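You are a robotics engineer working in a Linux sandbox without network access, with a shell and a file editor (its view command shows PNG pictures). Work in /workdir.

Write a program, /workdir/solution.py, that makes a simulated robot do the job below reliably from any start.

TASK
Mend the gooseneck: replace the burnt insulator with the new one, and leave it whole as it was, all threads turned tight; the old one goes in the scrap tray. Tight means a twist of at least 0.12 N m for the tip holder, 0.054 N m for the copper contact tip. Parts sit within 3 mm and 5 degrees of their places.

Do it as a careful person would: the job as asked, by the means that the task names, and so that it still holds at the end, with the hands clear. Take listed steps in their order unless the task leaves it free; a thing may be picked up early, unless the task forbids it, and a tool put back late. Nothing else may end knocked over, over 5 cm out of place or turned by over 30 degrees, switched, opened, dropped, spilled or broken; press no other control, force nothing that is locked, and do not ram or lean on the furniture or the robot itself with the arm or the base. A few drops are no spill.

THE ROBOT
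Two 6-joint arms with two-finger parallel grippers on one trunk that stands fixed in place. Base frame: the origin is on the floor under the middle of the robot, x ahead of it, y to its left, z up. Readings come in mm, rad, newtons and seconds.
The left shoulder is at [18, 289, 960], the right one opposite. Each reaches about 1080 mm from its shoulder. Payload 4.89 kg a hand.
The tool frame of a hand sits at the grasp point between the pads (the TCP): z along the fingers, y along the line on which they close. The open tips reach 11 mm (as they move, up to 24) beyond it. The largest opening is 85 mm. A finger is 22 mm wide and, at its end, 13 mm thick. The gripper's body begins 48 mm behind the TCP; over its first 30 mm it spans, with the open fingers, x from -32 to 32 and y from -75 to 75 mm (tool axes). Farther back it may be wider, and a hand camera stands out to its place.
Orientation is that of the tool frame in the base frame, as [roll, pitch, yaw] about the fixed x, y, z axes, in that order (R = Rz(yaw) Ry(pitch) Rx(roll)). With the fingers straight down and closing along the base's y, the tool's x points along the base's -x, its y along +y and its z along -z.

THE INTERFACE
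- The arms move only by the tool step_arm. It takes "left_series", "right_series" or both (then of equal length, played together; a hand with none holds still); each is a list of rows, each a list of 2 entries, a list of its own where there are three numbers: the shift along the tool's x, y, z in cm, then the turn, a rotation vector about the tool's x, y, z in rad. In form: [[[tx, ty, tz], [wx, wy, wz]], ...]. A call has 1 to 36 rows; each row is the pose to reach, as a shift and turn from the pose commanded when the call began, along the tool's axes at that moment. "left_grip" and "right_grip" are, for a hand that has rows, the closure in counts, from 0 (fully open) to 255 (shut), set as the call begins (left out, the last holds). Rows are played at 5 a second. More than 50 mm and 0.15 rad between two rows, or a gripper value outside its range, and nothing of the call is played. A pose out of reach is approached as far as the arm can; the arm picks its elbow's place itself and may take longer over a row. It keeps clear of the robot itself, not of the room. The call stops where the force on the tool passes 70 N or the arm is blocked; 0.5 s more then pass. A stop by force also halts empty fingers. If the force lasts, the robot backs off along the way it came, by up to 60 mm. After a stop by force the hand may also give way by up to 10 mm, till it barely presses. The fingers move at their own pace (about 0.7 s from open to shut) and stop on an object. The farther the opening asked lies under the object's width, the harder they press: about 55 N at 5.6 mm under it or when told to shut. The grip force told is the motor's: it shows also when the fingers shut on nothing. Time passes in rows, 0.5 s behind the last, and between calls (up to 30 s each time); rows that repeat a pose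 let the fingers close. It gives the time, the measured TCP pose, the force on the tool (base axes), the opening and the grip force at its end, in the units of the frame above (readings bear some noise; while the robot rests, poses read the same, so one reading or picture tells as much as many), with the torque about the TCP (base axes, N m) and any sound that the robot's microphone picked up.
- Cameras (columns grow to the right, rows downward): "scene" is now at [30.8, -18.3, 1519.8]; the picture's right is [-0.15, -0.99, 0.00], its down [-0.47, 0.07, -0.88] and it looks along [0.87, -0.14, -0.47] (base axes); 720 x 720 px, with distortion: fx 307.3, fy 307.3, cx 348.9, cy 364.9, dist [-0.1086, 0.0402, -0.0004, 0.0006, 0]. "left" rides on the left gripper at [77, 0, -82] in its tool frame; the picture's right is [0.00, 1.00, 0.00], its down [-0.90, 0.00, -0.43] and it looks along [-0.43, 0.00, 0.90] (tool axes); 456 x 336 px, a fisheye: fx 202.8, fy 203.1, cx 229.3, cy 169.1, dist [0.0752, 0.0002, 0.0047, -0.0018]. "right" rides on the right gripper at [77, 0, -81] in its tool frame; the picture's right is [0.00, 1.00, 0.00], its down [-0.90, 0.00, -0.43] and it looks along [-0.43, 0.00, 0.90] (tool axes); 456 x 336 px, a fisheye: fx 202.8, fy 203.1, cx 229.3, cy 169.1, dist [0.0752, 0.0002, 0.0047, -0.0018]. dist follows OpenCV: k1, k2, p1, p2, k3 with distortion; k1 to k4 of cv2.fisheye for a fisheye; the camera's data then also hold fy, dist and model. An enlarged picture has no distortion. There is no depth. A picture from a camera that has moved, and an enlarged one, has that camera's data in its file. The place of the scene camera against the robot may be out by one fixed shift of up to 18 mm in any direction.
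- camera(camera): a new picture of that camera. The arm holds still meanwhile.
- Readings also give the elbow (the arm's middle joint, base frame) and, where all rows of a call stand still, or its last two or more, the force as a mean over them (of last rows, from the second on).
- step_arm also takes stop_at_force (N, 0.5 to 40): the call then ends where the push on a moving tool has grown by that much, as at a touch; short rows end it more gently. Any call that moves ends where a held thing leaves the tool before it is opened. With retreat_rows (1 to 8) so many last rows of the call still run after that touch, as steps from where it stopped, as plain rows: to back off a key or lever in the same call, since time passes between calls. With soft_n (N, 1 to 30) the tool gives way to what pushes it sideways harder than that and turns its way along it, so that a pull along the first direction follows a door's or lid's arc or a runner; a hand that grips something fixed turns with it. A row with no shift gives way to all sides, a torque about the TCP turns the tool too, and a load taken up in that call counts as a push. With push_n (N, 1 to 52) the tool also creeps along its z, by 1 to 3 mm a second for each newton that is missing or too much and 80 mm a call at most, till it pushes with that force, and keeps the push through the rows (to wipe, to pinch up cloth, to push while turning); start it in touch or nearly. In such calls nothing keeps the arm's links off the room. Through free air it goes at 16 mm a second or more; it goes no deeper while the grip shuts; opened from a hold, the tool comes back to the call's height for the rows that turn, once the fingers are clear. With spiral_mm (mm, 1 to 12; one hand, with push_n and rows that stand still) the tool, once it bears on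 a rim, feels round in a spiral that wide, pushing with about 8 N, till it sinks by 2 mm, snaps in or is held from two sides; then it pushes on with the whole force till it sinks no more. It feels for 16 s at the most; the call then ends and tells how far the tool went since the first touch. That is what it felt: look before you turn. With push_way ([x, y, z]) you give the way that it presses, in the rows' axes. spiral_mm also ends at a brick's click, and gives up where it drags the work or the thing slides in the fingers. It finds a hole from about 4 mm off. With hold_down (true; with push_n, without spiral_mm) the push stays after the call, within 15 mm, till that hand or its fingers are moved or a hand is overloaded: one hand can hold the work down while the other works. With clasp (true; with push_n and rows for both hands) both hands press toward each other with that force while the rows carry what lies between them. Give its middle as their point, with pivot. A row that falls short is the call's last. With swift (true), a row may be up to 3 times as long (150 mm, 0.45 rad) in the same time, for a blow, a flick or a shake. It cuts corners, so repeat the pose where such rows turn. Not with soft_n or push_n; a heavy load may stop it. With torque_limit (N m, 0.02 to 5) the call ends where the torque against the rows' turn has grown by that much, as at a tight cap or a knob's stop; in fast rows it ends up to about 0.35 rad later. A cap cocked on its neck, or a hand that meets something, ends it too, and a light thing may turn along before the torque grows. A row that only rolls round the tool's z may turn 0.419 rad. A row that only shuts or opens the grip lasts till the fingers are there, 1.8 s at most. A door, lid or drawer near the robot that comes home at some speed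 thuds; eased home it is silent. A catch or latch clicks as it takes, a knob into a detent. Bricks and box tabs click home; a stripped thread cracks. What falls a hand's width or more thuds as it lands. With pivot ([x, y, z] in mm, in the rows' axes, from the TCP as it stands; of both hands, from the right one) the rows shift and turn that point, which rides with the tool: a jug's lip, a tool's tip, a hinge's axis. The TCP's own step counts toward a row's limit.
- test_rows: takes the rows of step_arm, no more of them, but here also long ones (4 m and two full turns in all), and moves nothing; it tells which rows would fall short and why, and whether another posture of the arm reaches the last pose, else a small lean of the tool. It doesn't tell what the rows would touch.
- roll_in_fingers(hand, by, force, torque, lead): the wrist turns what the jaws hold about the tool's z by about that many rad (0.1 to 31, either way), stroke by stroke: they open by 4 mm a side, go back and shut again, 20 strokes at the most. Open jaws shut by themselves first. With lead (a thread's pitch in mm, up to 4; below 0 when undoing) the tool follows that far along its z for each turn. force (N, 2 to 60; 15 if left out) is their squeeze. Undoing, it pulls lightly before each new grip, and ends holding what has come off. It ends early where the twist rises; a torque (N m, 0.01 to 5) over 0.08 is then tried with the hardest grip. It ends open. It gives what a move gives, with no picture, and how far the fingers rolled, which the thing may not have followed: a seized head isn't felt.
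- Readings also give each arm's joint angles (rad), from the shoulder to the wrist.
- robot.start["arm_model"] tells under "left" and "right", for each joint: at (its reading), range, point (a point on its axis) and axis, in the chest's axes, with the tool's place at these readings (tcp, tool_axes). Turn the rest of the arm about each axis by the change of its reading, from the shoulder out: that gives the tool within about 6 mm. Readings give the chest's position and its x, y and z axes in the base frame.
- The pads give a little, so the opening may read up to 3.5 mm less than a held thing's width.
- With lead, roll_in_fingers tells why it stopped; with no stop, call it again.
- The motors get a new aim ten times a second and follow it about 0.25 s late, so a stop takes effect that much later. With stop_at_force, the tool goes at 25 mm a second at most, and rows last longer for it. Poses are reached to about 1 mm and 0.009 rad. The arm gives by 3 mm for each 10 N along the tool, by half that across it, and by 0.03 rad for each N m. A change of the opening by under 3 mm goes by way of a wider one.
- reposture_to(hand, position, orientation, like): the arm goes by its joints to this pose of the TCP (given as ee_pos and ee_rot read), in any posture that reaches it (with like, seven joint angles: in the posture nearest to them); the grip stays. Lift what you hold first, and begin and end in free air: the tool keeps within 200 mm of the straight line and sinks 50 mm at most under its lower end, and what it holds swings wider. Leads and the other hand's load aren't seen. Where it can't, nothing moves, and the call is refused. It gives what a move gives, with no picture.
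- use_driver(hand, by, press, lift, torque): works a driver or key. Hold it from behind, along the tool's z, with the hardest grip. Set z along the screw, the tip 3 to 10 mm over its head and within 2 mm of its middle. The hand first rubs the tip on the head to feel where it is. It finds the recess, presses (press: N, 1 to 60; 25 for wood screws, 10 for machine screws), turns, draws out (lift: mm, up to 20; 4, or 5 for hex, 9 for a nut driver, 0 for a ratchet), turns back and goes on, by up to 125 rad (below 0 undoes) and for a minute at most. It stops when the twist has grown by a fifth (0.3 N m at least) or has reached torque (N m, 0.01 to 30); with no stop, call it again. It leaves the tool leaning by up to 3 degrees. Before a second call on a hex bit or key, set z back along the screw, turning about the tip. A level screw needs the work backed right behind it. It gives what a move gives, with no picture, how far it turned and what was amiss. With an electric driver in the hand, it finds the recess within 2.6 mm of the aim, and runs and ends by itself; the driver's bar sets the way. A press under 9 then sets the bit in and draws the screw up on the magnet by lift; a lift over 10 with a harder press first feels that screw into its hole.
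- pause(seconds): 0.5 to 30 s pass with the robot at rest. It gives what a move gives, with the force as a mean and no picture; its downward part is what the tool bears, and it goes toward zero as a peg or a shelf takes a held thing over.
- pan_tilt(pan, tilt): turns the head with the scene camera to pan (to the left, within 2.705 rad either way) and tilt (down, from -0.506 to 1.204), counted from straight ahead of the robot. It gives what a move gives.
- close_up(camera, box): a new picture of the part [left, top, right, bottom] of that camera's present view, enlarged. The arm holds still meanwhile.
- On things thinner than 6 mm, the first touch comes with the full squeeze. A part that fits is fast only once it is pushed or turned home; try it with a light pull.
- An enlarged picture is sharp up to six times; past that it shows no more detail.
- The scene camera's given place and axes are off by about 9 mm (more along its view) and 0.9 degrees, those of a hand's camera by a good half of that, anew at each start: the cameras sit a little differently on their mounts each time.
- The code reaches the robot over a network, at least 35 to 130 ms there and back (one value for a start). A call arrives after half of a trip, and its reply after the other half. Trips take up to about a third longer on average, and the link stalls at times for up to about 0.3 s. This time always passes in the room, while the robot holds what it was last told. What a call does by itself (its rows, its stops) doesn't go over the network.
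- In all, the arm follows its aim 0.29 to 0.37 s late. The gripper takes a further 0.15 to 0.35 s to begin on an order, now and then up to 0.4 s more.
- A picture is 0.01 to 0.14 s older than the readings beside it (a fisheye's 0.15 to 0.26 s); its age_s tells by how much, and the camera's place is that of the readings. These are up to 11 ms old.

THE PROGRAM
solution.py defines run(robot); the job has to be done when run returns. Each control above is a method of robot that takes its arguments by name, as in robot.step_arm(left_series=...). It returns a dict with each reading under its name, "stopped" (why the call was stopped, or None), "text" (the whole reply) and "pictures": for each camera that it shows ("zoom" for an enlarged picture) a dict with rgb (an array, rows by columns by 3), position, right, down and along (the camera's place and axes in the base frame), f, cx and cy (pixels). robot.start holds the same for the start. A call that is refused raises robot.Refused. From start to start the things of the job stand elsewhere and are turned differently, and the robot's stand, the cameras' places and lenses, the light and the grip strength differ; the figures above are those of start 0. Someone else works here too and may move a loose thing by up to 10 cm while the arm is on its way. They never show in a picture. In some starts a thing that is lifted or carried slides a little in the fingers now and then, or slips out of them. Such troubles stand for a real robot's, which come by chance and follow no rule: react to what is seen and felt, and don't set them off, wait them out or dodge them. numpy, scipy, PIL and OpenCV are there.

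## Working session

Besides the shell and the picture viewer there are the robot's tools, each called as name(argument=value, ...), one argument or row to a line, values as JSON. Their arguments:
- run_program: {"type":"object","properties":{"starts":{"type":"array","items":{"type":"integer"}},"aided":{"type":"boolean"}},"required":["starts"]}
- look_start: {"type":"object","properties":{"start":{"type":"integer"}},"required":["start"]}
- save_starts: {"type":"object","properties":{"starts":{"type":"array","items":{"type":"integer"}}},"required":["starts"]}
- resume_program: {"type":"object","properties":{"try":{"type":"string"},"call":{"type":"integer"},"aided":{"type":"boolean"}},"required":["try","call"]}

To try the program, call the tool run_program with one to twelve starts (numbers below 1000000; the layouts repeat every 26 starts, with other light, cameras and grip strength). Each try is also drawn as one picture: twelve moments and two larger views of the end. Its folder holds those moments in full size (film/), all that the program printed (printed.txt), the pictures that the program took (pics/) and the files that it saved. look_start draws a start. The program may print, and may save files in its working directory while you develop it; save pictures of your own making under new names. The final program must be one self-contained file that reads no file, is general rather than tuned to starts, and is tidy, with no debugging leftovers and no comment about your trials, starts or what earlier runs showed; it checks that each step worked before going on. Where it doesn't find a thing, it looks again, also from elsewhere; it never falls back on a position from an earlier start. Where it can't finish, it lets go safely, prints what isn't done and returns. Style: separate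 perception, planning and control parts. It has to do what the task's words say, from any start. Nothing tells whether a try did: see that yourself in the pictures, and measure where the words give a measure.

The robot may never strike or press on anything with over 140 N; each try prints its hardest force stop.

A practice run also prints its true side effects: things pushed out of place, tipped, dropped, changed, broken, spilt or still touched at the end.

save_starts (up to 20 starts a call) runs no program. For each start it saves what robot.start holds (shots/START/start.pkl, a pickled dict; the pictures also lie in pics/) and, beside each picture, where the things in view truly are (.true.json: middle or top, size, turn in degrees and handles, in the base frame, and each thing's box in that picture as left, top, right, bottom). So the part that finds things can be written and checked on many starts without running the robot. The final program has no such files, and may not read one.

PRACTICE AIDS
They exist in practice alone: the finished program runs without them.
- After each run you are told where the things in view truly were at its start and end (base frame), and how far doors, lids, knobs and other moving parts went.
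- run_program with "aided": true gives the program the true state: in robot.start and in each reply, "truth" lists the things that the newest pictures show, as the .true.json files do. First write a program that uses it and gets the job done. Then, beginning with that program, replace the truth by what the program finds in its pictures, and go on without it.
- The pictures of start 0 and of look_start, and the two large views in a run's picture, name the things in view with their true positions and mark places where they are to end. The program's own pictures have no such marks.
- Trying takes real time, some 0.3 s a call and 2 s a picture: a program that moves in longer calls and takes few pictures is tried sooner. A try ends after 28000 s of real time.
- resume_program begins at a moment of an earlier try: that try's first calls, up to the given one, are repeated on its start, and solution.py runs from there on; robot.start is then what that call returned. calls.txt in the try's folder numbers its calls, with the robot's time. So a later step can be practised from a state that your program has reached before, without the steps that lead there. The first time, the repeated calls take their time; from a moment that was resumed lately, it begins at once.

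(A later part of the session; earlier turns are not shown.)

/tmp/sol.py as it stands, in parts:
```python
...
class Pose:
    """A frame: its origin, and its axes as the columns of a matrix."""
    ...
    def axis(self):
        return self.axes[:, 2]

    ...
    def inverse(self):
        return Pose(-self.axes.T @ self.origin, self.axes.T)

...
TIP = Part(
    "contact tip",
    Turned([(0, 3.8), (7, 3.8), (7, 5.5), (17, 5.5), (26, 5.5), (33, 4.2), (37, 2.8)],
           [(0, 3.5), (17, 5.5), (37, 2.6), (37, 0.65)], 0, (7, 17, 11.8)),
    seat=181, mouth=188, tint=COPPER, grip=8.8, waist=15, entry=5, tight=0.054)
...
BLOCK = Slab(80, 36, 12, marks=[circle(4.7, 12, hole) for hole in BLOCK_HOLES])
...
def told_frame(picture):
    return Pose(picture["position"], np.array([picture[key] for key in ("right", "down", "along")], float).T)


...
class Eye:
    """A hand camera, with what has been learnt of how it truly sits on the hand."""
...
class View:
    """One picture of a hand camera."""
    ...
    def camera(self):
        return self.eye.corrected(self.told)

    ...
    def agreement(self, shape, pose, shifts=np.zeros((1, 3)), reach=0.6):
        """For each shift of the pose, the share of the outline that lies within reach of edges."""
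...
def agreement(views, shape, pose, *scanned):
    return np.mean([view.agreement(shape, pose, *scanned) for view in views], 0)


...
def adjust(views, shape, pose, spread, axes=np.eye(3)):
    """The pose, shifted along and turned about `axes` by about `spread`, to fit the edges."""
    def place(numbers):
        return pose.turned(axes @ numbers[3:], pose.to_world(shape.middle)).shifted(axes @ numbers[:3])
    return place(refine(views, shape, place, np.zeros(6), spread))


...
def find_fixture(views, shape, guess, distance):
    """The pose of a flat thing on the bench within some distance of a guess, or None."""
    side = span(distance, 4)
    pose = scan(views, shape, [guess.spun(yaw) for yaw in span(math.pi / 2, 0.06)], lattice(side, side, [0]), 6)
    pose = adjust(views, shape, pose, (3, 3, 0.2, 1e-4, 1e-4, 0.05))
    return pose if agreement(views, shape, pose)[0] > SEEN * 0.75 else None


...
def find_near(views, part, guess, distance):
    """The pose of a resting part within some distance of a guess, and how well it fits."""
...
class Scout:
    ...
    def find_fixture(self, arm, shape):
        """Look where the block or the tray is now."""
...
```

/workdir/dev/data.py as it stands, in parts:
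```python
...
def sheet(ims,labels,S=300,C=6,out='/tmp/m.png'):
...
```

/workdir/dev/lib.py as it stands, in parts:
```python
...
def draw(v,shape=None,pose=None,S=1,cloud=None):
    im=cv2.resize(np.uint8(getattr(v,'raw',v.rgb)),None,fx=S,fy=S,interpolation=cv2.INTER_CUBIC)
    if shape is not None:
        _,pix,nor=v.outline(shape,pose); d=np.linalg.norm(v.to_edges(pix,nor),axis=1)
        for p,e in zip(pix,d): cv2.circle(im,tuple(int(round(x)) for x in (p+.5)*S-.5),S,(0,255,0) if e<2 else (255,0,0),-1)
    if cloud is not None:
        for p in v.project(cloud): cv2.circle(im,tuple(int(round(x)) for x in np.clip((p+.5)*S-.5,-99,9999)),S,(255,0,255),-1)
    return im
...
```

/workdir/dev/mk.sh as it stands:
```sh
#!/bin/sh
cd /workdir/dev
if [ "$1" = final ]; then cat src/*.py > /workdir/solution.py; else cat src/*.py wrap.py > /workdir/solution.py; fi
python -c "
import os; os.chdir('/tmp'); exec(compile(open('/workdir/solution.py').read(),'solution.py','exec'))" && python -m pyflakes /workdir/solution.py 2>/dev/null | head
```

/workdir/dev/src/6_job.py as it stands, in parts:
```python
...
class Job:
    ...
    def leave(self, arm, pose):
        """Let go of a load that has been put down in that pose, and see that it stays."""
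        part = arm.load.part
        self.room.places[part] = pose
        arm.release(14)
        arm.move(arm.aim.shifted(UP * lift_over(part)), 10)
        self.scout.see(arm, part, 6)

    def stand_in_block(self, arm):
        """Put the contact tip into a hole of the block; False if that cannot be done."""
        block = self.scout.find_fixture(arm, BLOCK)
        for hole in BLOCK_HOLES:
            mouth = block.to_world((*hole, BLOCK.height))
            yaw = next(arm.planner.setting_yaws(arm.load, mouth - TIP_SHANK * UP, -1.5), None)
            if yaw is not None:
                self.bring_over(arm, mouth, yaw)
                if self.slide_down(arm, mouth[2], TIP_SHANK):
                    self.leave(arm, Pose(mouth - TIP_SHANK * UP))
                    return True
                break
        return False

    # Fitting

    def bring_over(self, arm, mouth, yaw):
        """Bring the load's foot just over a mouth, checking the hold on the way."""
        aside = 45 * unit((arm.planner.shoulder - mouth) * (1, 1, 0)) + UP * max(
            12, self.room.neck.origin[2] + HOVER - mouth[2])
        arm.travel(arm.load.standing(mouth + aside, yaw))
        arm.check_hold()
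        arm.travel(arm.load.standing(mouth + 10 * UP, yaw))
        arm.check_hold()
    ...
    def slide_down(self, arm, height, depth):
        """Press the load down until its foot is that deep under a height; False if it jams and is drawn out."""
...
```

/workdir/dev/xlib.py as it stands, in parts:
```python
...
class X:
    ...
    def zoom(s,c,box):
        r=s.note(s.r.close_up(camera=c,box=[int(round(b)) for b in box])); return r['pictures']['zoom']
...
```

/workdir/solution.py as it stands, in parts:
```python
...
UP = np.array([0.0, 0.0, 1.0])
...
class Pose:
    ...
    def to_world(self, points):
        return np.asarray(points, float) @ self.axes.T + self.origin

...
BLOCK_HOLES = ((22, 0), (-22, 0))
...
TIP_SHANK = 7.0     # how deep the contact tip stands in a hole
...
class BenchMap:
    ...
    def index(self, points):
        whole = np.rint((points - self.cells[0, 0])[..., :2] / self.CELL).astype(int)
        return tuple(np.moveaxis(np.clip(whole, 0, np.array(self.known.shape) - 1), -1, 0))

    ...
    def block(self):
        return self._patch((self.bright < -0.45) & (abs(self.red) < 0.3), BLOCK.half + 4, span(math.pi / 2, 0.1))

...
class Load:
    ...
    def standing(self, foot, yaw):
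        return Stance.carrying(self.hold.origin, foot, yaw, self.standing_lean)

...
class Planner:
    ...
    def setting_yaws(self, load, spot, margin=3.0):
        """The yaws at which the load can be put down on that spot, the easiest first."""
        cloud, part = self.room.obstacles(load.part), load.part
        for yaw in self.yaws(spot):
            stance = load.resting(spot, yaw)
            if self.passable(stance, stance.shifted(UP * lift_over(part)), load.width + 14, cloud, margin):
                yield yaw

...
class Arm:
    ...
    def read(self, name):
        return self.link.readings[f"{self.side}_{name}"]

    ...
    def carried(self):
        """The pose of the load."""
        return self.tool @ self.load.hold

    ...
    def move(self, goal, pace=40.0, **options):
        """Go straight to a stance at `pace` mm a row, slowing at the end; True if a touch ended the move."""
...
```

```bash
cd /workdir; sed -n 1,262p dev/src/1_geometry.py; cat dev/lib.py | head -60; cat runs/023_start109/pics/176_zoom.json
```

```text
"""Replace the burnt insulator on the gooseneck of a welding torch.

The neck is stripped part by part onto the bench, built up again round the new
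insulator, and the burnt one is put into the scrap tray.  Everything is located
with the hand cameras, by laying the outlines of known shapes on picture edges.

Units: mm, rad, N, N m.  Sections: geometry, the things of the job, perception,
planning, control, the job.
"""
import heapq
import itertools
import math
from dataclasses import dataclass, replace
from functools import cached_property

import cv2
import numpy as np
from scipy.optimize import least_squares
from scipy.spatial import KDTree
from scipy.spatial.transform import Rotation


class Trouble(Exception):
    """A step did not work; it may be tried again after a new look."""


class Lost(Exception):
    """Something that the job needs cannot be found anywhere."""


# ----------------------------------------------------------------------------
# Geometry
# ----------------------------------------------------------------------------

UP = np.array([0.0, 0.0, 1.0])


def turn(vector):
    """The matrix of a rotation vector."""
    return cv2.Rodrigues(np.asarray(vector, float))[0]


def unit(vectors):
    return vectors / (np.linalg.norm(vectors, axis=-1, keepdims=True) + 1e-12)


def wrapped(angle):
    return (angle + math.pi) % math.tau - math.pi


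def apart(first, second):
    """Level distance between points."""
    return np.linalg.norm((np.asarray(first) - second)[..., :2], axis=-1)


def span(half, step):
    count = int(half / step)
    return np.arange(-count, count + 1) * step


def lattice(*axes):
    return np.stack(np.meshgrid(*axes, indexing="ij"), -1).reshape(-1, len(axes)).astype(float)


class Pose:
    """A frame: its origin, and its axes as the columns of a matrix."""

    def __init__(self, origin, axes=None):
        self.origin = np.array(origin, float)
        self.axes = np.eye(3) if axes is None else axes

    @classmethod
    def upright(cls, origin, yaw=0.0):
        return cls(origin, turn(UP * yaw))

    @property
    def axis(self):
        return self.axes[:, 2]

    @property
    def yaw(self):
        return math.atan2(self.axes[1, 0], self.axes[0, 0])

    def __matmul__(self, other):
        return Pose(self.to_world(other.origin), self.axes @ other.axes)

    def inverse(self):
        return Pose(-self.axes.T @ self.origin, self.axes.T)

    def to_world(self, points):
        return np.asarray(points, float) @ self.axes.T + self.origin

    def to_local(self, points):
        return (np.asarray(points, float) - self.origin) @ self.axes

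    def shifted(self, shift):
        return Pose(self.origin + shift, self.axes)

    def turned(self, vector, about):
        matrix = turn(vector)
        return Pose(about + matrix @ (self.origin - about), matrix @ self.axes)

    def spun(self, angle):
        return Pose(self.origin, self.axes @ turn(UP * angle))


@dataclass(frozen=True, eq=False)
class Stance:
    """A tool pose whose fingers close along a level line.

    With no lean they point down; a lean swings them towards the heading `yaw`,
    away from the camera.  The yaw is not wrapped, as it tells the wrist's roll.
    """

    position: np.ndarray
    yaw: float
    lean: float = 0.0

    @cached_property
    def pose(self):
        axes = turn(UP * self.yaw) @ turn((0, -self.lean, 0)) @ np.diag([-1.0, 1.0, -1.0])
        return Pose(self.position, axes)

    @classmethod
    def carrying(cls, local, point, yaw, lean):
        """The stance that brings a point of the tool frame to a point of the room."""
        return cls(point - cls(np.zeros(3), yaw, lean).pose.to_world(local), yaw, lean)

    def shifted(self, shift):
        return replace(self, position=self.position + shift)

    def no_lower_than(self, height):
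        return self.shifted(UP * max(0.0, height - self.position[2]))

    def toward(self, other, share):
        return Stance(self.position + share * (other.position - self.position),
                      self.yaw + share * (other.yaw - self.yaw),
                      self.lean + share * (other.lean - self.lean))

    def gap(self, other):
        """The distance and the angle to another stance."""
        return math.dist(other.position, self.position), math.hypot(other.yaw - self.yaw, other.lean - self.lean)

    def effort(self, other):
        """About how far the hand's outer parts move on the way to another stance."""
        distance, angle = self.gap(other)
        return distance + 100 * angle


def circle(radius, height, centre=(0, 0)):
    """Points and tangents of a level circle."""
    angle = np.linspace(0, math.tau, int(np.clip(math.tau * radius, 16, 64)), endpoint=False)
    cos, sin, zero = np.cos(angle), np.sin(angle), 0 * angle
    return np.c_[centre[0] + radius * cos, centre[1] + radius * sin, zero + height], np.c_[-sin, cos, zero]


def line(start, end, step=1.2):
    """Points and tangents of a straight edge."""
    start, way = np.array(start, float), np.subtract(end, start)
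    share = np.linspace(0, 1, int(np.linalg.norm(way) / step) + 3)[1:-1, None]
    return start + share * way, 0 * share + unit(way)


def joined(pieces):
    return tuple(np.concatenate(column) for column in zip(*pieces))


def filled_box(low, high, step):
    return lattice(*(np.linspace(a, b, math.ceil((b - a) / step) + 1) for a, b in zip(low, high)))


class Turned:
    """A turned solid standing on its foot at the origin.

    `profile` and `rims` are (height, radius) pairs; `hexagon` is the lower and
    upper height of a spanner section and its width across the flats.
    """

    def __init__(self, profile, rims, bore=0.0, hexagon=None):
        self.heights, self.radii = np.array(profile, float).T
        self.length, self.bore, self.hexagon = self.heights[-1], bore, hexagon
        self.middle = UP * self.length / 2
        self.radius = max(self.radii.max(), hexagon[2] / 2 if hexagon else 0)
        self.spins = np.arange(5) * math.pi / 15 if hexagon else [0.0]
        pieces = [circle(radius, height) for height, radius in rims]
        if hexagon:
            low, high, across = hexagon
            corners = [turn(UP * k * math.pi / 3) @ (across / math.sqrt(3), 0, 0) for k in range(7)]
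            for a, b in zip(corners, corners[1:]):
                pieces += [line(a + z * UP, b + z * UP) for z in (low, high)]
                pieces.append(line(a + low * UP, a + high * UP))
        self.rims = joined(pieces)
        levels = np.linspace(0, self.length, int(self.length / 7) + 2)
        hoops = [circle(np.interp(z, self.heights, self.radii), z)[0][::4] for z in levels]
        self.skin = np.concatenate([self.rims[0][::5], *hoops])

    def encloses(self, points, margin=0.3):
        x, y, z = np.moveaxis(points, -1, 0)
        radius = np.hypot(x, y)
        solid = (z > margin) & (z < self.length - margin) & (radius < np.interp(z, self.heights, self.radii) - margin)
        if self.hexagon:
            low, high, across = self.hexagon
            reach = np.maximum(abs(y), abs(y) / 2 + abs(x) * math.sqrt(0.75))
            solid |= (z > low + margin) & (z < high - margin) & (reach < across / 2 - margin)
        return solid & (radius > self.bore + margin)

    def edges(self, eye):
        """Points and tangents of the rims and flanks that show from `eye`."""
        pieces = [self.rims]
        aside, bearing = math.hypot(eye[0], eye[1]) + 1e-6, math.atan2(eye[1], eye[0])
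        for z0, z1, r0, r1 in zip(self.heights, self.heights[1:], self.radii, self.radii[1:]):
            if z1 - z0 < 2 or self.hexagon and self.hexagon[:2] == (z0, z1):
                continue
            cosine = (r0 + (r1 - r0) * (eye[2] - z0) / (z1 - z0)) / aside
            for side in (1, -1) if abs(cosine) < 1 else ():
                out = turn(UP * (bearing + side * math.acos(cosine)))[:, 0]
                pieces.append(line(r0 * out + z0 * UP, r1 * out + z1 * UP))
        points, tangents = joined(pieces)
        sight = points[:, None] + unit(eye - points)[:, None] * np.geomspace(0.8, 60, 18)[:, None]
        shown = ~self.encloses(sight).any(1)
        return points[shown], tangents[shown]


class Slab:
    """A rectangular thing on the bench, with further edges (`marks`) on it."""

    spins = [0.0]

    def __init__(self, length, width, height, centre=(0, 0), marks=(), hollow=False):
        self.half, self.height, self.marks = np.array([length, width]) / 2, height, list(marks)
        self.middle = np.array([*centre, height / 2])
        self.skin = filled_box((*(centre - self.half), height % 8), (*(centre + self.half), height), 8)
        if hollow:
            self.skin = self.skin[~self.covers(self.skin, -1)]

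    def covers(self, points, margin=0.0):
        return (abs(points[..., :2] - self.middle[:2]) < self.half + margin).all(-1)

    def edges(self, eye):
        corners = self.middle[:2] + self.half * [(1, 1), (-1, 1), (-1, -1), (1, -1)]
        pieces = list(self.marks)
        for a, b in zip(corners, np.roll(corners, -1, 0)):
            facing = (eye[:2] - a) @ ((a + b) / 2 - self.middle[:2]) > 0
            pieces += [line((*a, z), (*b, z), 2.5) for z in ((0, self.height) if facing else (self.height,))]
        return joined(pieces)


class Stack:
    """Shapes that stand at given heights over a common origin."""

    spins = [0.0]

    def __init__(self, *members):
        self.members = members
        self.skin = np.concatenate([shape.skin + height * UP for shape, height in members])
        self.middle = self.skin.mean(0)

    def edges(self, eye):
        pieces = [(shape.edges(eye - height * UP), height) for shape, height in self.members]
        return joined([(points + height * UP, tangents) for (points, tangents), height in pieces])


import glob,sys,time,pickle,types
src=''.join(open(f).read() for f in sorted(glob.glob('/workdir/dev/src/*.py')))
open('/tmp/sol.py','w').write(src)
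exec(compile(src,'/tmp/sol.py','exec'))
from data import *
np.set_printoptions(precision=2,suppress=True,linewidth=170)
def tool_of(p,rot): return Pose(p,Rotation.from_euler('xyz',rot).as_matrix())
def eye_of(L,side='right'):
    l=[l for l in L if l.get('side')==side and 'zoom' not in l['file']][0]
    return Eye(load_pic(l['file']),tool_of(l['p'],l['rot']))
def view(l,eye):
    pic=load_pic(l['file']); v=View(pic,eye,tool_of(l['p'],l['rot']),l['opening']); v.raw=pic['rgb']; return v
def truth(l,name): return [t for t in l['truth'] if name in t['name']][0]
KEY={'nozzle':NOZZLE,'copper':TIP,'diffuser':DIFFUSER,'holder':HOLDER,'sleeve':SLEEVE,'green':SEAL,'burnt':BURNT,'new':NEW}
def draw(v,shape=None,pose=None,S=1,cloud=None):
    im=cv2.resize(np.uint8(getattr(v,'raw',v.rgb)),None,fx=S,fy=S,interpolation=cv2.INTER_CUBIC)
    if shape is not None:
        _,pix,nor=v.outline(shape,pose); d=np.linalg.norm(v.to_edges(pix,nor),axis=1)
        for p,e in zip(pix,d): cv2.circle(im,tuple(int(round(x)) for x in (p+.5)*S-.5),S,(0,255,0) if e<2 else (255,0,0),-1)
    if cloud is not None:
        for p in v.project(cloud): cv2.circle(im,tuple(int(round(x)) for x in np.clip((p+.5)*S-.5,-99,9999)),S,(255,0,255),-1)
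    return im
RUNS=[r.split('/')[-1] for r in sorted(glob.glob('/workdir/runs/01[34]*'))]
{"position": [783.5, -379.3, 901.5], "right": [0.1348, 0.9909, -0.0], "down": [0.8925, -0.1214, 0.4344], "along": [0.4304, -0.0587, -0.9007], "f": 1183.5, "cx": 241.8, "cy": 131.2, "age_s": 0.258}
```

```bash
cd /workdir/dev; cat data.py | head -30; cat > t1.py <<'E'
from lib import *
import json,os
from PIL import Image
def pic(f):
    d=json.load(open(f[:-4]+'.json')); d['rgb']=np.array(Image.open(f).convert('RGB')); return d
ims=[]
for s,n in ((109,176),(110,182)):
    R=f'/workdir/runs/023_start{s}/pics/'
    p0=pic(R+'000_right.png')
    t0=told_frame(p0)
    mount=Pose((77,0,-81),np.array([[0,1,0],[-0.9,0,-0.435],[-0.435,0,0.9]]).T)
    eye=Eye(p0,t0@mount.inverse())
    p=pic(R+f'{n}_zoom.png'); tool=told_frame(p)@mount.inverse()
    v=View(p,eye,tool,26); v.raw=p['rgb']
    ray=v.camera.axes@v.lens.ray(v.lens.size/2)
    best=None
    for z in np.arange(737,753,1.0):
        c=v.camera.origin+ray*(z+18-v.camera.origin[2])/ray[2]; c[2]=z
        pose,fit=find_near([v],TIP,Pose(c),6)
        if best is None or fit>best[1]: best=pose,fit
        print(s,z,round(fit,2),end='; ')
    print()
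    pose=best[0]
    ims.append(draw(v,TIP.shape,pose,2))
    for tilt in (0.03,0.06,0.1):
        q=adjust([v],TIP.shape,pose,(2,2,0.2,tilt,tilt,0.2)); print(' tilt',tilt,round(agreement([v],TIP.shape,q)[0],2),np.degrees(np.arccos(q.axis[2])).round(1))
    ims.append(draw(v,TIP.shape,q,2))
h=min(i.shape[0] for i in ims)
Image.fromarray(np.hstack([i[:h] for i in ims])).resize((1800,450)).save('/tmp/t1.png')
E
python t1.py
```

```text
import glob, json, os, re, numpy as np
from PIL import Image, ImageDraw
def load_pic(f):
    d=json.load(open(f[:-4]+'.json')); d['rgb']=np.array(Image.open(f).convert('RGB'))
    for k in('position','right','down','along'): d[k]=np.array(d[k],float)
    return d
def shots(run):
    run=sorted(glob.glob(f'/workdir/runs/{run}'))[-1]
    log=json.load(open(run+'/log.json'))
    fs=sorted([f for f in glob.glob(run+'/pics/*.png') if not os.path.basename(f).startswith('000_')],key=lambda f:int(os.path.basename(f).split('_')[0]))
    assert len(fs)==len(log),(len(fs),len(log))
    for l,f in zip(log,fs): l['file']=f
    return log
def sheet(ims,labels,S=300,C=6,out='/tmp/m.png'):
    W=Image.new('RGB',(S*C,S*((len(ims)+C-1)//C)))
    for i,(im,l) in enumerate(zip(ims,labels)):
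        if isinstance(im,str): im=Image.open(im).convert('RGB')
        elif isinstance(im,np.ndarray): im=Image.fromarray(im)
        k=S/max(im.size); im=im.resize((int(im.width*k),int(im.height*k)),Image.LANCZOS)
        ImageDraw.Draw(im).text((3,3),l,fill=(255,255,0)); W.paste(im,(i%C*S,i//C*S))
    W.save(out)
109 737.0 0.26; 109 738.0 0.26; 109 739.0 0.26; 109 740.0 0.24; 109 741.0 0.24; 109 742.0 0.23; 109 743.0 0.22; 109 744.0 0.25; 109 745.0 0.24; 109 746.0 0.24; 109 747.0 0.24; 109 748.0 0.22; 109 749.0 0.22; 109 750.0 0.22; 109 751.0 0.23; 109 752.0 0.23; 
 tilt 0.03 0.27 0.5
 tilt 0.06 0.3 1.4
 tilt 0.1 0.31 1.8
110 737.0 0.25; 110 738.0 0.26; 110 739.0 0.27; 110 740.0 0.27; 110 741.0 0.27; 110 742.0 0.26; 110 743.0 0.31; 110 744.0 0.32; 110 745.0 0.35; 110 746.0 0.36; 110 747.0 0.38; 110 748.0 0.37; 110 749.0 0.38; 110 750.0 0.38; 110 751.0 0.38; 110 752.0 0.4; 
 tilt 0.03 0.47 0.5
 tilt 0.06 0.48 1.0
 tilt 0.1 0.47 1.2
```

View /tmp/t1.png

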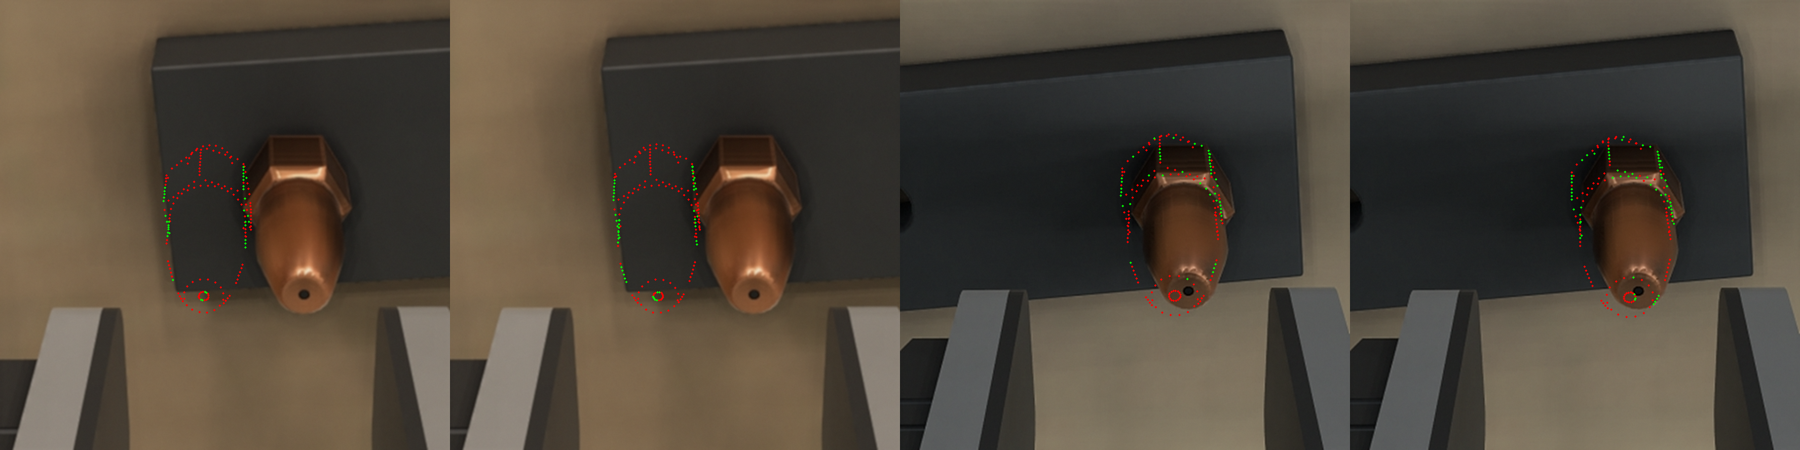

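```bash
cd /workdir/dev; cat > t2.py <<'E'
from lib import *
import json,os
from PIL import Image
def pic(f):
    d=json.load(open(f[:-4]+'.json')); d['rgb']=np.array(Image.open(f).convert('RGB')); return d
mount=Pose((77,0,-81),np.array([[0,1,0],[-0.9,0,-0.435],[-0.435,0,0.9]]).T)
for s,ns in ((109,(160,183,188,191)),(110,(163,189,194,197))):
    R=f'/workdir/runs/023_start{s}/pics/'
    p0=pic(R+'000_right.png'); eye=Eye(p0,told_frame(p0)@mount.inverse())
    for n in ns:
        p=pic(R+f'{n}_zoom.png'); tool=told_frame(p)@mount.inverse()
        v=View(p,eye,tool,26)
        ray=v.camera.axes@v.lens.ray(v.lens.size/2)
        c=v.camera.origin+ray*(740-v.camera.origin[2])/ray[2]
        b=find_fixture([v],BLOCK,Pose(c),50)
        print(s,n,b and (b.origin.round(1),round(np.degrees(b.yaw),1),agreement([v],BLOCK,b).round(2)))
E
python t2.py; cd ..; for s in 109 110; do echo $s; awk '$1>=128 && $1<=165' runs/023_start$s/calls.txt | tr '\n' ';'; echo; done
python - <<'E'
import glob, os,sys
sys.path.insert(0,'/workdir/dev')
from data import *
ims=[];lab=[]
for s in range(100,112):
    fs=sorted(glob.glob(f'/workdir/runs/023_start{s}/pics/*zoom.png'))
    fs=[f for f in fs if 140<=int(os.path.basename(f)[:3])<=200]
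    print(s,[os.path.basename(f)[:3] for f in fs])
E
```

```text
109 160 (array([ 862.8, -367.7,  740. ]), np.float64(-89.7), array([0.64]))
109 183 (array([ 866.2, -358.4,  740. ]), np.float64(-91.7), array([0.56]))
109 188 (array([ 865.6, -361.6,  740. ]), np.float64(86.6), array([0.6]))
109 191 (array([ 862.7, -358.5,  740. ]), np.float64(85.8), array([0.42]))
110 163 (array([ 906.7, -419.7,  739.9]), np.float64(-89.6), array([0.64]))
110 189 (array([ 906.7, -414.3,  740. ]), np.float64(87.9), array([0.81]))
110 194 (array([ 906.6, -409.4,  740. ]), np.float64(88.9), array([0.49]))
110 197 (array([ 907.6, -414.8,  740. ]), np.float64(88.0), array([0.52]))
109
128 273.6 s step_arm;129 278.7 s step_arm;130 280.3 s step_arm;131 281.4 s pause;132 281.6 s close_up;133 285.4 s step_arm;134 286.5 s pause;135 286.7 s close_up;136 288.8 s step_arm;137 290.0 s pause;138 290.1 s close_up;139 291.5 s step_arm;140 292.6 s step_arm;141 293.6 s step_arm;142 312.7 s step_arm;143 314.1 s step_arm;144 316.0 s step_arm;145 317.1 s pause;146 317.3 s close_up;147 319.3 s pause;148 320.6 s step_arm;149 321.6 s step_arm;150 323.4 s step_arm;151 325.6 s step_arm;152 326.8 s pause;153 326.9 s close_up;154 332.3 s step_arm;155 334.7 s step_arm;156 335.8 s pause;157 336.0 s close_up;158 339.4 s step_arm;159 340.5 s pause;160 340.6 s close_up;161 355.1 s step_arm;162 358.3 s step_arm;163 359.8 s step_arm;164 361.9 s step_arm;165 363.5 s step_arm;
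110
128 258.4 s step_arm;129 259.4 s step_arm;130 260.5 s pause;131 260.6 s close_up;132 263.7 s step_arm;133 268.7 s step_arm;134 270.2 s step_arm;135 271.2 s pause;136 271.3 s close_up;137 275.1 s step_arm;138 276.2 s pause;139 276.2 s close_up;140 278.3 s step_arm;141 279.4 s pause;142 279.4 s close_up;143 280.6 s step_arm;144 281.6 s step_arm;145 282.5 s step_arm;146 283.4 s step_arm;147 284.2 s step_arm;148 285.1 s step_arm;149 304.1 s step_arm;150 305.6 s step_arm;151 307.5 s step_arm;152 308.5 s pause;153 308.6 s close_up;154 310.5 s pause;155 311.7 s step_arm;156 312.6 s step_arm;157 314.3 s step_arm;158 316.4 s step_arm;159 317.4 s pause;160 317.5 s close_up;161 323.9 s step_arm;162 326.2 s step_arm;163 327.2 s pause;164 327.3 s close_up;165 330.6 s step_arm;
100 ['157', '163', '166', '169', '178', '190', '194']
101 ['160', '165', '169', '172', '183', '196', '200']
102 ['153', '159', '162', '166', '177', '191', '195']
103 ['157', '162', '166', '169', '179', '191', '195']
104 ['152', '159', '162', '165', '175', '185', '190', '198']
105 ['158', '164', '167', '170', '179', '190', '194']
106 ['153', '158', '162', '165', '175', '186', '190', '198']
107 ['153', '160', '164', '167', '177', '188', '193']
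108 ['159', '164', '168', '171', '181', '192', '197']
109 ['155', '160', '164', '167', '176', '183', '188', '191', '200']
110 ['158', '163', '167', '170', '182', '189', '194', '197']
111 ['165', '171', '174', '178', '187', '199']
```

```bash
cd /workdir/dev; cat > t3.py <<'E'
import sys,glob
for d in sorted(glob.glob(f'/workdir/runs/{sys.argv[1]}*')):
    L=[l.split() for l in open(d+'/calls.txt')]
    out=[]
    for a,b,c in zip(L,L[1:],L[2:]):
        dt=float(b[1])-float(a[1])
        if dt>9 and a[3]=='step_arm' and b[3]=='step_arm': out.append(f'{b[0]}:{dt:.0f}')
    print(d[-8:],' '.join(out))
E
python t3.py 023; cat wrap.py; ls /workdir/runs/022_start56 | head; grep -n -i "spiral" /workdir/runs/022_start56/printed.txt | head
```

```text
start100 145:19 327:12 674:13
start101 150:19 673:11
start102 144:19 318:9 431:12 584:15 614:11 691:11
start103 144:19 372:11 722:10 723:17
start104 142:19 308:10 399:14 654:9 655:17
start105 146:19 543:15
start106 142:19 302:11 399:9 541:15 636:10 639:18 647:17
start107 144:19 303:20 641:11
start108 147:19 300:10 391:9 534:10 563:13 636:11 638:17
start109 142:19 403:17
start110 149:19 424:18 602:10 680:11
start111 153:19 316:19 669:11


# ---------------- DEV WRAPPER ----------------
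import json as _json, time as _time, traceback as _tb, pickle as _pk, functools as _ft
np.set_printoptions(precision=1, suppress=True, linewidth=200)
_F = open('log.txt', 'w'); _S = dict(t=0.0, n=0, truth={}, pics=[], job=None, depth=0)
_KEY = {'nozzle': NOZZLE, 'copper': TIP, 'diffuser': DIFFUSER, 'holder': HOLDER, 'sleeve': SLEEVE, 'green': SEAL, 'burnt': BURNT, 'new': NEW}
def _log(*a): print(f"[{_S['n']:4d} {_S['t']:6.1f}]" + ' ' * _S['depth'], *a, file=_F, flush=True)
def _fmt(x):
    if isinstance(x, Stance): return f"S({x.position[0]:.1f},{x.position[1]:.1f},{x.position[2]:.1f} y{x.yaw:.2f} l{x.lean:.2f})"
    if isinstance(x, Pose): return f"P({x.origin[0]:.1f},{x.origin[1]:.1f},{x.origin[2]:.1f} y{x.yaw:.2f} t{math.degrees(math.acos(np.clip(x.axis[2],-1,1))):.0f})"
    if isinstance(x, Part): return x.name
    if isinstance(x, Arm): return x.side
    if isinstance(x, Load): return f"L({x.part.name} {_fmt(x.hold)} sq={x.square})"
    if isinstance(x, Grasp): return f"G({_fmt(x.stance)} op{x.opening:.0f} {_fmt(x.load)})"
    if isinstance(x, (float, np.floating)): return f"{x:.3f}".rstrip('0')
    if isinstance(x, (tuple, list)): return '(' + ' '.join(_fmt(v) for v in x[:8]) + ')'
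    if isinstance(x, np.ndarray): return str(x) if x.size < 7 else f'arr{x.shape}'
    if isinstance(x, (bool, np.bool_, int, str, type(None))): return str(x)
    return type(x).__name__
def _true(part):
    key = [k for k, v in _KEY.items() if v is part][0]
    for name, t in _S['truth'].items():
        if key in name: return t
def _cmp(part, pose):
    t = _true(part)
    if not t or pose is None: return ''
    return f"err={pose.to_world(part.shape.middle) - t['centre']} true={t['centre']} tilt={t['tilt']} age={_S['t'] - t['t']:.0f}"
def _state():
    job = _S['job']; room = job.room; pl = lambda p: p and (p.origin, p.axes)
    return dict(neck=pl(room.neck), leaflet=pl(room.leaflet), block=pl(room.fixtures.get(BLOCK)), tray=pl(room.fixtures.get(TRAY)),
                places={p.name: pl(q) for p, q in room.places.items()},
                arms={a.side: dict(aim=(a.aim.position, a.aim.yaw, a.aim.lean), error=a.eye.error.copy(), load=a.load and (a.load.part.name, pl(a.load.hold), a.load.square)) for a in (job.right, job.left)})
_call0 = Link.call
def _call(self, name, **kw):
    _S['n'] += 1
    r = _call0(self, name, **kw); _S['t'] = self.readings['t']
    for t in r.get('truth') or []: _S['truth'][t['name']] = dict(t, t=_S['t'])
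    for l in r['text'].split('\n'):
        if l.startswith('heard'): _log('SOUND', l)
    if r.get('stopped'):
        side = 'left' if 'left_series' in kw else 'right'
        _log('stop:', r['stopped'][:150], 'at', r.get(side + '_ee_pos'), 'F', r.get(side + '_force'))
    if name in ('camera', 'close_up'):
        s = kw['camera']; g = self.readings
        _S['pics'].append(dict(n=_S['n'], tag=_S.get('tag', ''), side=s, t=_S['t'], p=g[s + '_ee_pos'], rot=g[s + '_ee_rot'], opening=g[s + '_opening'], truth=r.get('truth'), state=_state()))
    return r
Link.call = _call
def _watch(cls, name, before=True, after=None, result=True):
    f = getattr(cls, name) if cls else globals()[name]
    @_ft.wraps(f)
    def g(*a, **k):
        args = ' '.join(_fmt(v) for v in (a[1:] if cls else a)); old = _S.get('tag', '')
        if before: _log(f'> {name} {args}'); _S['depth'] += 1
        _S['tag'] = f'{name} {args}'; t0 = _time.process_time()
        try: r = f(*a, **k)
        except Trouble as e:
            if not getattr(e, 'seen', 0):
                e.seen = 1; arm = _S['job'].right; _log('TROUBLE', e, '|', name, args, _fmt(arm.aim), 'open', arm.opening, arm.read('gripper_force'), 'F', arm.read('force'))
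            raise
        finally:
            _S['tag'] = old
            if before: _S['depth'] -= 1
        dt = _time.process_time() - t0
        extra = after(*a, r) if after else ''
        if extra is not None and (after or result and not before): _log(f'= {name}', '' if before else args, '->', _fmt(r), extra, f'cpu{dt:.0f}' if dt > 3 else '')
        return r
    if cls: setattr(cls, name, g)
    else: globals()[name] = g
for _n in 'strip fit scrap free_hands fetch pick_up park set_down bring_over unscrew screw_home take_on_neck stand_in_block draw_out withdraw'.split(): _watch(Job, _n)
_watch(Job, 'slide_down', True, lambda j, arm, h, d, r: f'over={arm.carried.origin[2] - h + d:.1f} xy={arm.carried.origin[:2] - j.room.neck.origin[:2]}')
_watch(Job, 'snap_home', True, lambda j, p, r: f'foot={_fmt(j.right.carried.shifted(-j.room.neck.origin))} F={j.right.read("force")}')
_watch(Job, 'tighten', True, lambda j, p, r: f'open={j.right.opening}')
_watch(Job, 'stroke', False, lambda j, *a: f'{_fmt(j.right.aim)} open={j.right.opening} F={j.right.read("force")}')
_watch(Scout, 'survey', True, lambda s, r: f'{_fmt(s.room.neck)} leaflet {_fmt(s.room.leaflet)} {[_fmt(p) for p in s.room.fixtures.values()]}')
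_watch(Scout, '_calibrate', False, lambda s, *a: f'{_fmt(s.room.neck)} {_cmp(NOZZLE, s.room.seat(NOZZLE))} eye={a[0][0].eye.error * (1, 1, 1, 1e3, 1e3, 1e3)} fit={agreement(a[0], WHOLE_NECK, s.room.neck)[0]:.2f}')
_watch(Scout, '_feel_bench_height', False, lambda s, a, r: _fmt(s.room.neck))
_watch(Scout, 'find_fixture', False)
_watch(Scout, 'see', False, lambda s, arm, p, d, r: f"fit={_S['fit']:.2f} " + _cmp(p, r))
_watch(Scout, 'see_on_neck', False, lambda s, p, *a: f"{_fmt(_S['axis'])} " + _cmp(p, s.room.places.get(p)))
_watch(Scout, 'search', True, lambda s, p, r: _fmt(s.room.places[p]) + ' ' + _cmp(p, s.room.places[p]))
_watch(Scout, '_confirm', False); _watch(View, 'weakest_side', False)
_watch(Arm, 'check_hold', False, lambda a, r: f"{_fmt(a.load)} open={a.opening} " + _cmp(a.load.part, a.carried))
_watch(Arm, 'take_hold', False, lambda a, l, r: f"open={a.opening} gf={a.read('gripper_force')} at {_fmt(a.tool)}")
_watch(Arm, 'twist', False); _watch(Arm, 'comes_free', False); _watch(Arm, 'touch_down', False, lambda a, s, *r: f'dz={a.tool.origin[2] - s.position[2]:.1f}')
_watch(Arm, 'travel', False, lambda *a: None); _watch(Arm, 'descend', False, lambda *a: None); _watch(Arm, 'move', False, lambda *a: None)
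_watch(Planner, 'route', False, lambda *a: '' if _VERBOSE else None); _watch(Planner, 'grasp', False, lambda *a: '' if _VERBOSE else None)
_watch(None, 'find_near', False, lambda *a: _S.update(fit=a[-1][1])); _watch(None, 'find_on_axis', False, lambda *a: _S.update(axis=a[-1]))
_watch(None, 'best_fit', False, lambda v, p, g, r: _log('  best_fit', len(v), len(g), _fmt(r), _cmp(p, r[0]))); _watch(None, 'find_neck', False)
_VERBOSE = False; _DROPS = 0
_move0 = Arm.move
def _move(self, goal, pace=40.0, **o):
    if self.load and pace == 20 and self.aim.gap(goal)[0] > 30 and _S['rng'].random() < _DROPS and _S['drops'] < 5:
        _S['drops'] += 1; part = self.load.part; share = _S['rng'].random() * 0.8
        _move0(self, self.aim.toward(goal, share), pace); _log('INJECT drop', part.name, _fmt(self.carried)); o[self.side + '_grip'] = int((85 - part.width - 3.5) * 3)
    return _move0(self, goal, pace, **o)
Arm.move = _move
def run(robot):
    job = _S['job'] = Job(robot); _S['rng'] = np.random.default_rng(int(robot.start['pictures']['scene']['rgb'].sum())); _S['drops'] = 0
    try: job.run()
    except Exception:
        _log(_tb.format_exc()); print(_tb.format_exc()[-900:])
    finally:
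        _log('END'); _pk.dump(_S['pics'], open('pics.pkl', 'wb'))
calls.txt
film
film.png
log.txt
pics
pics.pkl
printed.txt
solution.py
```

```bash
cd /workdir/dev; cp /workdir/solution.py /workdir/dev/final_023.py; python - <<'E'
f='src/6_job.py'; s=open(f).read()
old=s[s.index("        for hole in BLOCK_HOLES:"):s.index("    # Fitting\n")]
new='''        for hole in BLOCK_HOLES:
            mouth = block.to_world((*hole, BLOCK.height))
            foot = mouth - TIP_SHANK * UP
            yaw = next(arm.planner.setting_yaws(arm.load, foot, -1.5), None)
            if yaw is not None:
                self.bring_over(arm, mouth, yaw)
                arm.move(arm.load.standing(foot, yaw), 1.2, stop_at_force=2.5)
                if arm.carried.origin[2] < foot[2] + 2.2 or self.slide_down(arm, mouth[2], TIP_SHANK):
                    self.leave(arm, Pose(foot))
                    return True
                break
        return False

'''
open(f,'w').write(s.replace(old,new))
E
./mk.sh; cd ..; python - <<'E'
import glob, os,sys
sys.path.insert(0,'/workdir/dev')
from data import *
ims=[];lab=[]
for s,lo,hi in ((100,345,440),(102,385,490)):
    fs=sorted(glob.glob(f'/workdir/runs/023_start{s}/pics/*zoom.png'))
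    fs=[f for f in fs if lo<=int(os.path.basename(f)[:3])<=hi][:18]
    fs+= [fs[-1]]*(18-len(fs))
    ims+=fs; lab+=[f'{s} '+os.path.basename(f)[:3] for f in fs]
sheet(ims,lab,S=200,C=9)
E
```

```text
(no output)
```

View /tmp/m.png

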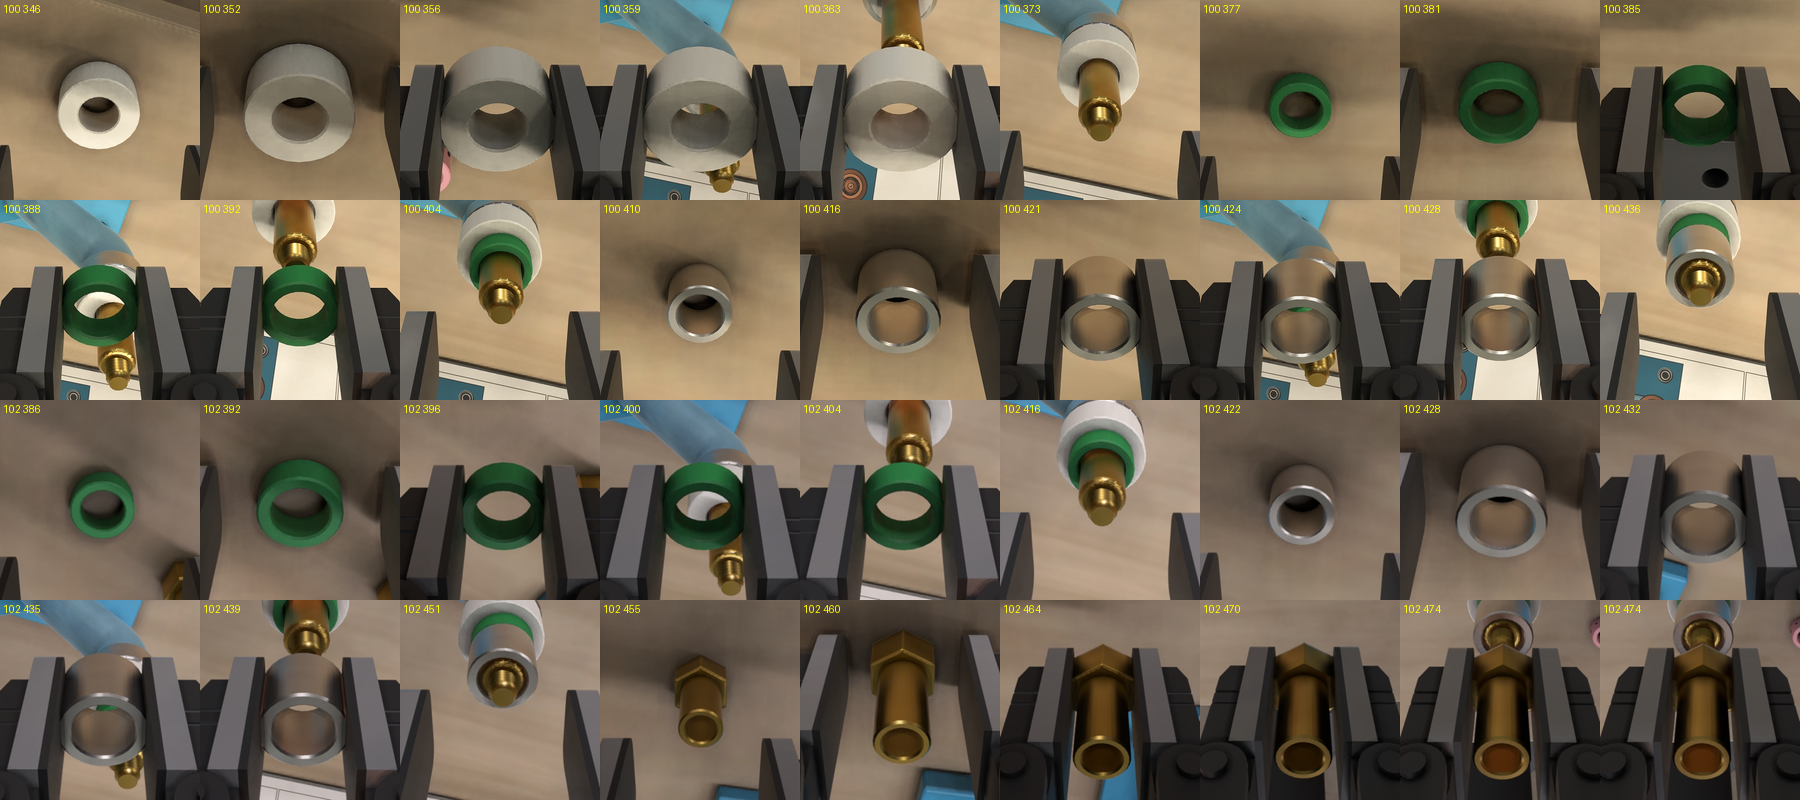

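```bash
cd /workdir; python - <<'E'
import glob, os,sys
sys.path.insert(0,'/workdir/dev')
from data import *
ims=[];lab=[]
for s,lo,hi in ((100,0,346),(102,0,386)):
    fs=sorted(glob.glob(f'/workdir/runs/023_start{s}/pics/*zoom.png'))
    fs=[f for f in fs if lo<=int(os.path.basename(f)[:3])<=hi][-8:]
    ims+=fs; lab+=[f'{s} '+os.path.basename(f)[:3] for f in fs]
sheet(ims,lab,S=220,C=8)
E
```

```text
(no output)
```

View /tmp/m.png

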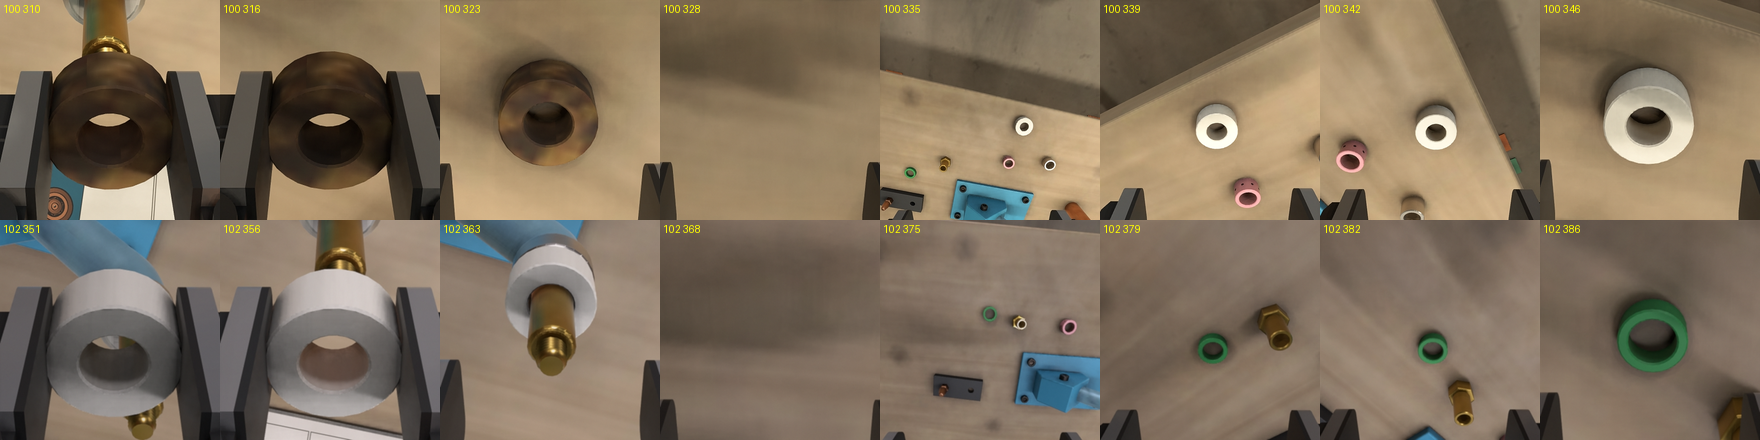

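run_program(
  starts=[109,110,104],
)

```text
start 109: the program ran to its end; ended at 1207 s after 688 calls; force stops 0; side effects: none; picture: runs/024_start109/film.png
truly, at the start (base frame, mm): new insulator middle [823.0, -459.0, 747.0], turned 156.0 degrees; long nozzle middle [840.0, -140.0, 916.0], turned -90.0 degrees; burnt insulator middle [840.0, -140.0, 865.0], turned -90.0 degrees; neck scrap top [840.0, 210.0, 744.0], turned -90.0 degrees
truly, at the end (base frame, mm): new insulator middle [840.0, -140.0, 865.0], turned 177.0 degrees; long nozzle middle [841.0, -140.0, 916.0], turned -91.0 degrees; burnt insulator middle [841.0, 208.0, 751.0], turned -65.0 degrees; neck scrap top [840.0, 210.0, 744.0], turned -90.0 degrees
The tip holder took a twist of 0.30 N m; it needs 0.12 N m.
The contact tip took a twist of 0.22 N m; it needs 0.054 N m.
Done: the neck is whole and tight, and the burnt insulator is in the scrap tray.

start 110: the program ran to its end; ended at 1249 s after 733 calls; force stops 0; side effects: none; picture: runs/024_start110/film.png
truly, at the start (base frame, mm): new insulator middle [791.0, -217.0, 747.0], turned 117.0 degrees; long nozzle middle [890.0, -190.0, 916.0], turned -90.0 degrees; burnt insulator middle [890.0, -190.0, 865.0], turned -90.0 degrees; neck scrap top [890.0, 160.0, 744.0], turned -90.0 degrees
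truly, at the end (base frame, mm): new insulator middle [890.0, -190.0, 865.0], turned 114.0 degrees; long nozzle middle [890.0, -190.0, 916.0], turned -100.0 degrees; burnt insulator middle [889.0, 158.0, 751.0], turned -77.0 degrees; neck scrap top [890.0, 160.0, 744.0], turned -90.0 degrees
The tip holder took a twist of 0.30 N m; it needs 0.12 N m.
The contact tip took a twist of 0.18 N m; it needs 0.054 N m.
While trying to fit the gas nozzle: it slipped out of the fingers.
Done: the neck is whole and tight, and the burnt insulator is in the scrap tray.

start 104: the program ran to its end; ended at 1287 s after 743 calls; force stops 0; side effects: none; picture: runs/024_start104/film.png
truly, at the start (base frame, mm): new insulator middle [793.0, -211.0, 747.0], turned -23.0 degrees; long nozzle middle [890.0, -140.0, 916.0], turned -90.0 degrees; burnt insulator middle [890.0, -140.0, 865.0], turned -90.0 degrees; neck scrap top [890.0, 210.0, 744.0], turned -90.0 degrees
truly, at the end (base frame, mm): new insulator middle [890.0, -140.0, 865.0], turned -22.0 degrees; long nozzle middle [890.0, -140.0, 916.0], turned -92.0 degrees; burnt insulator middle [890.0, 212.0, 751.0], turned -86.0 degrees; neck scrap top [890.0, 210.0, 744.0], turned -90.0 degrees
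The tip holder took a twist of 0.29 N m; it needs 0.12 N m.
The contact tip took a twist of 0.24 N m; it needs 0.054 N m.
While trying to scrap the burnt insulator: it slipped out of the fingers.
Done: the neck is whole and tight, and the burnt insulator is in the scrap tray.
```

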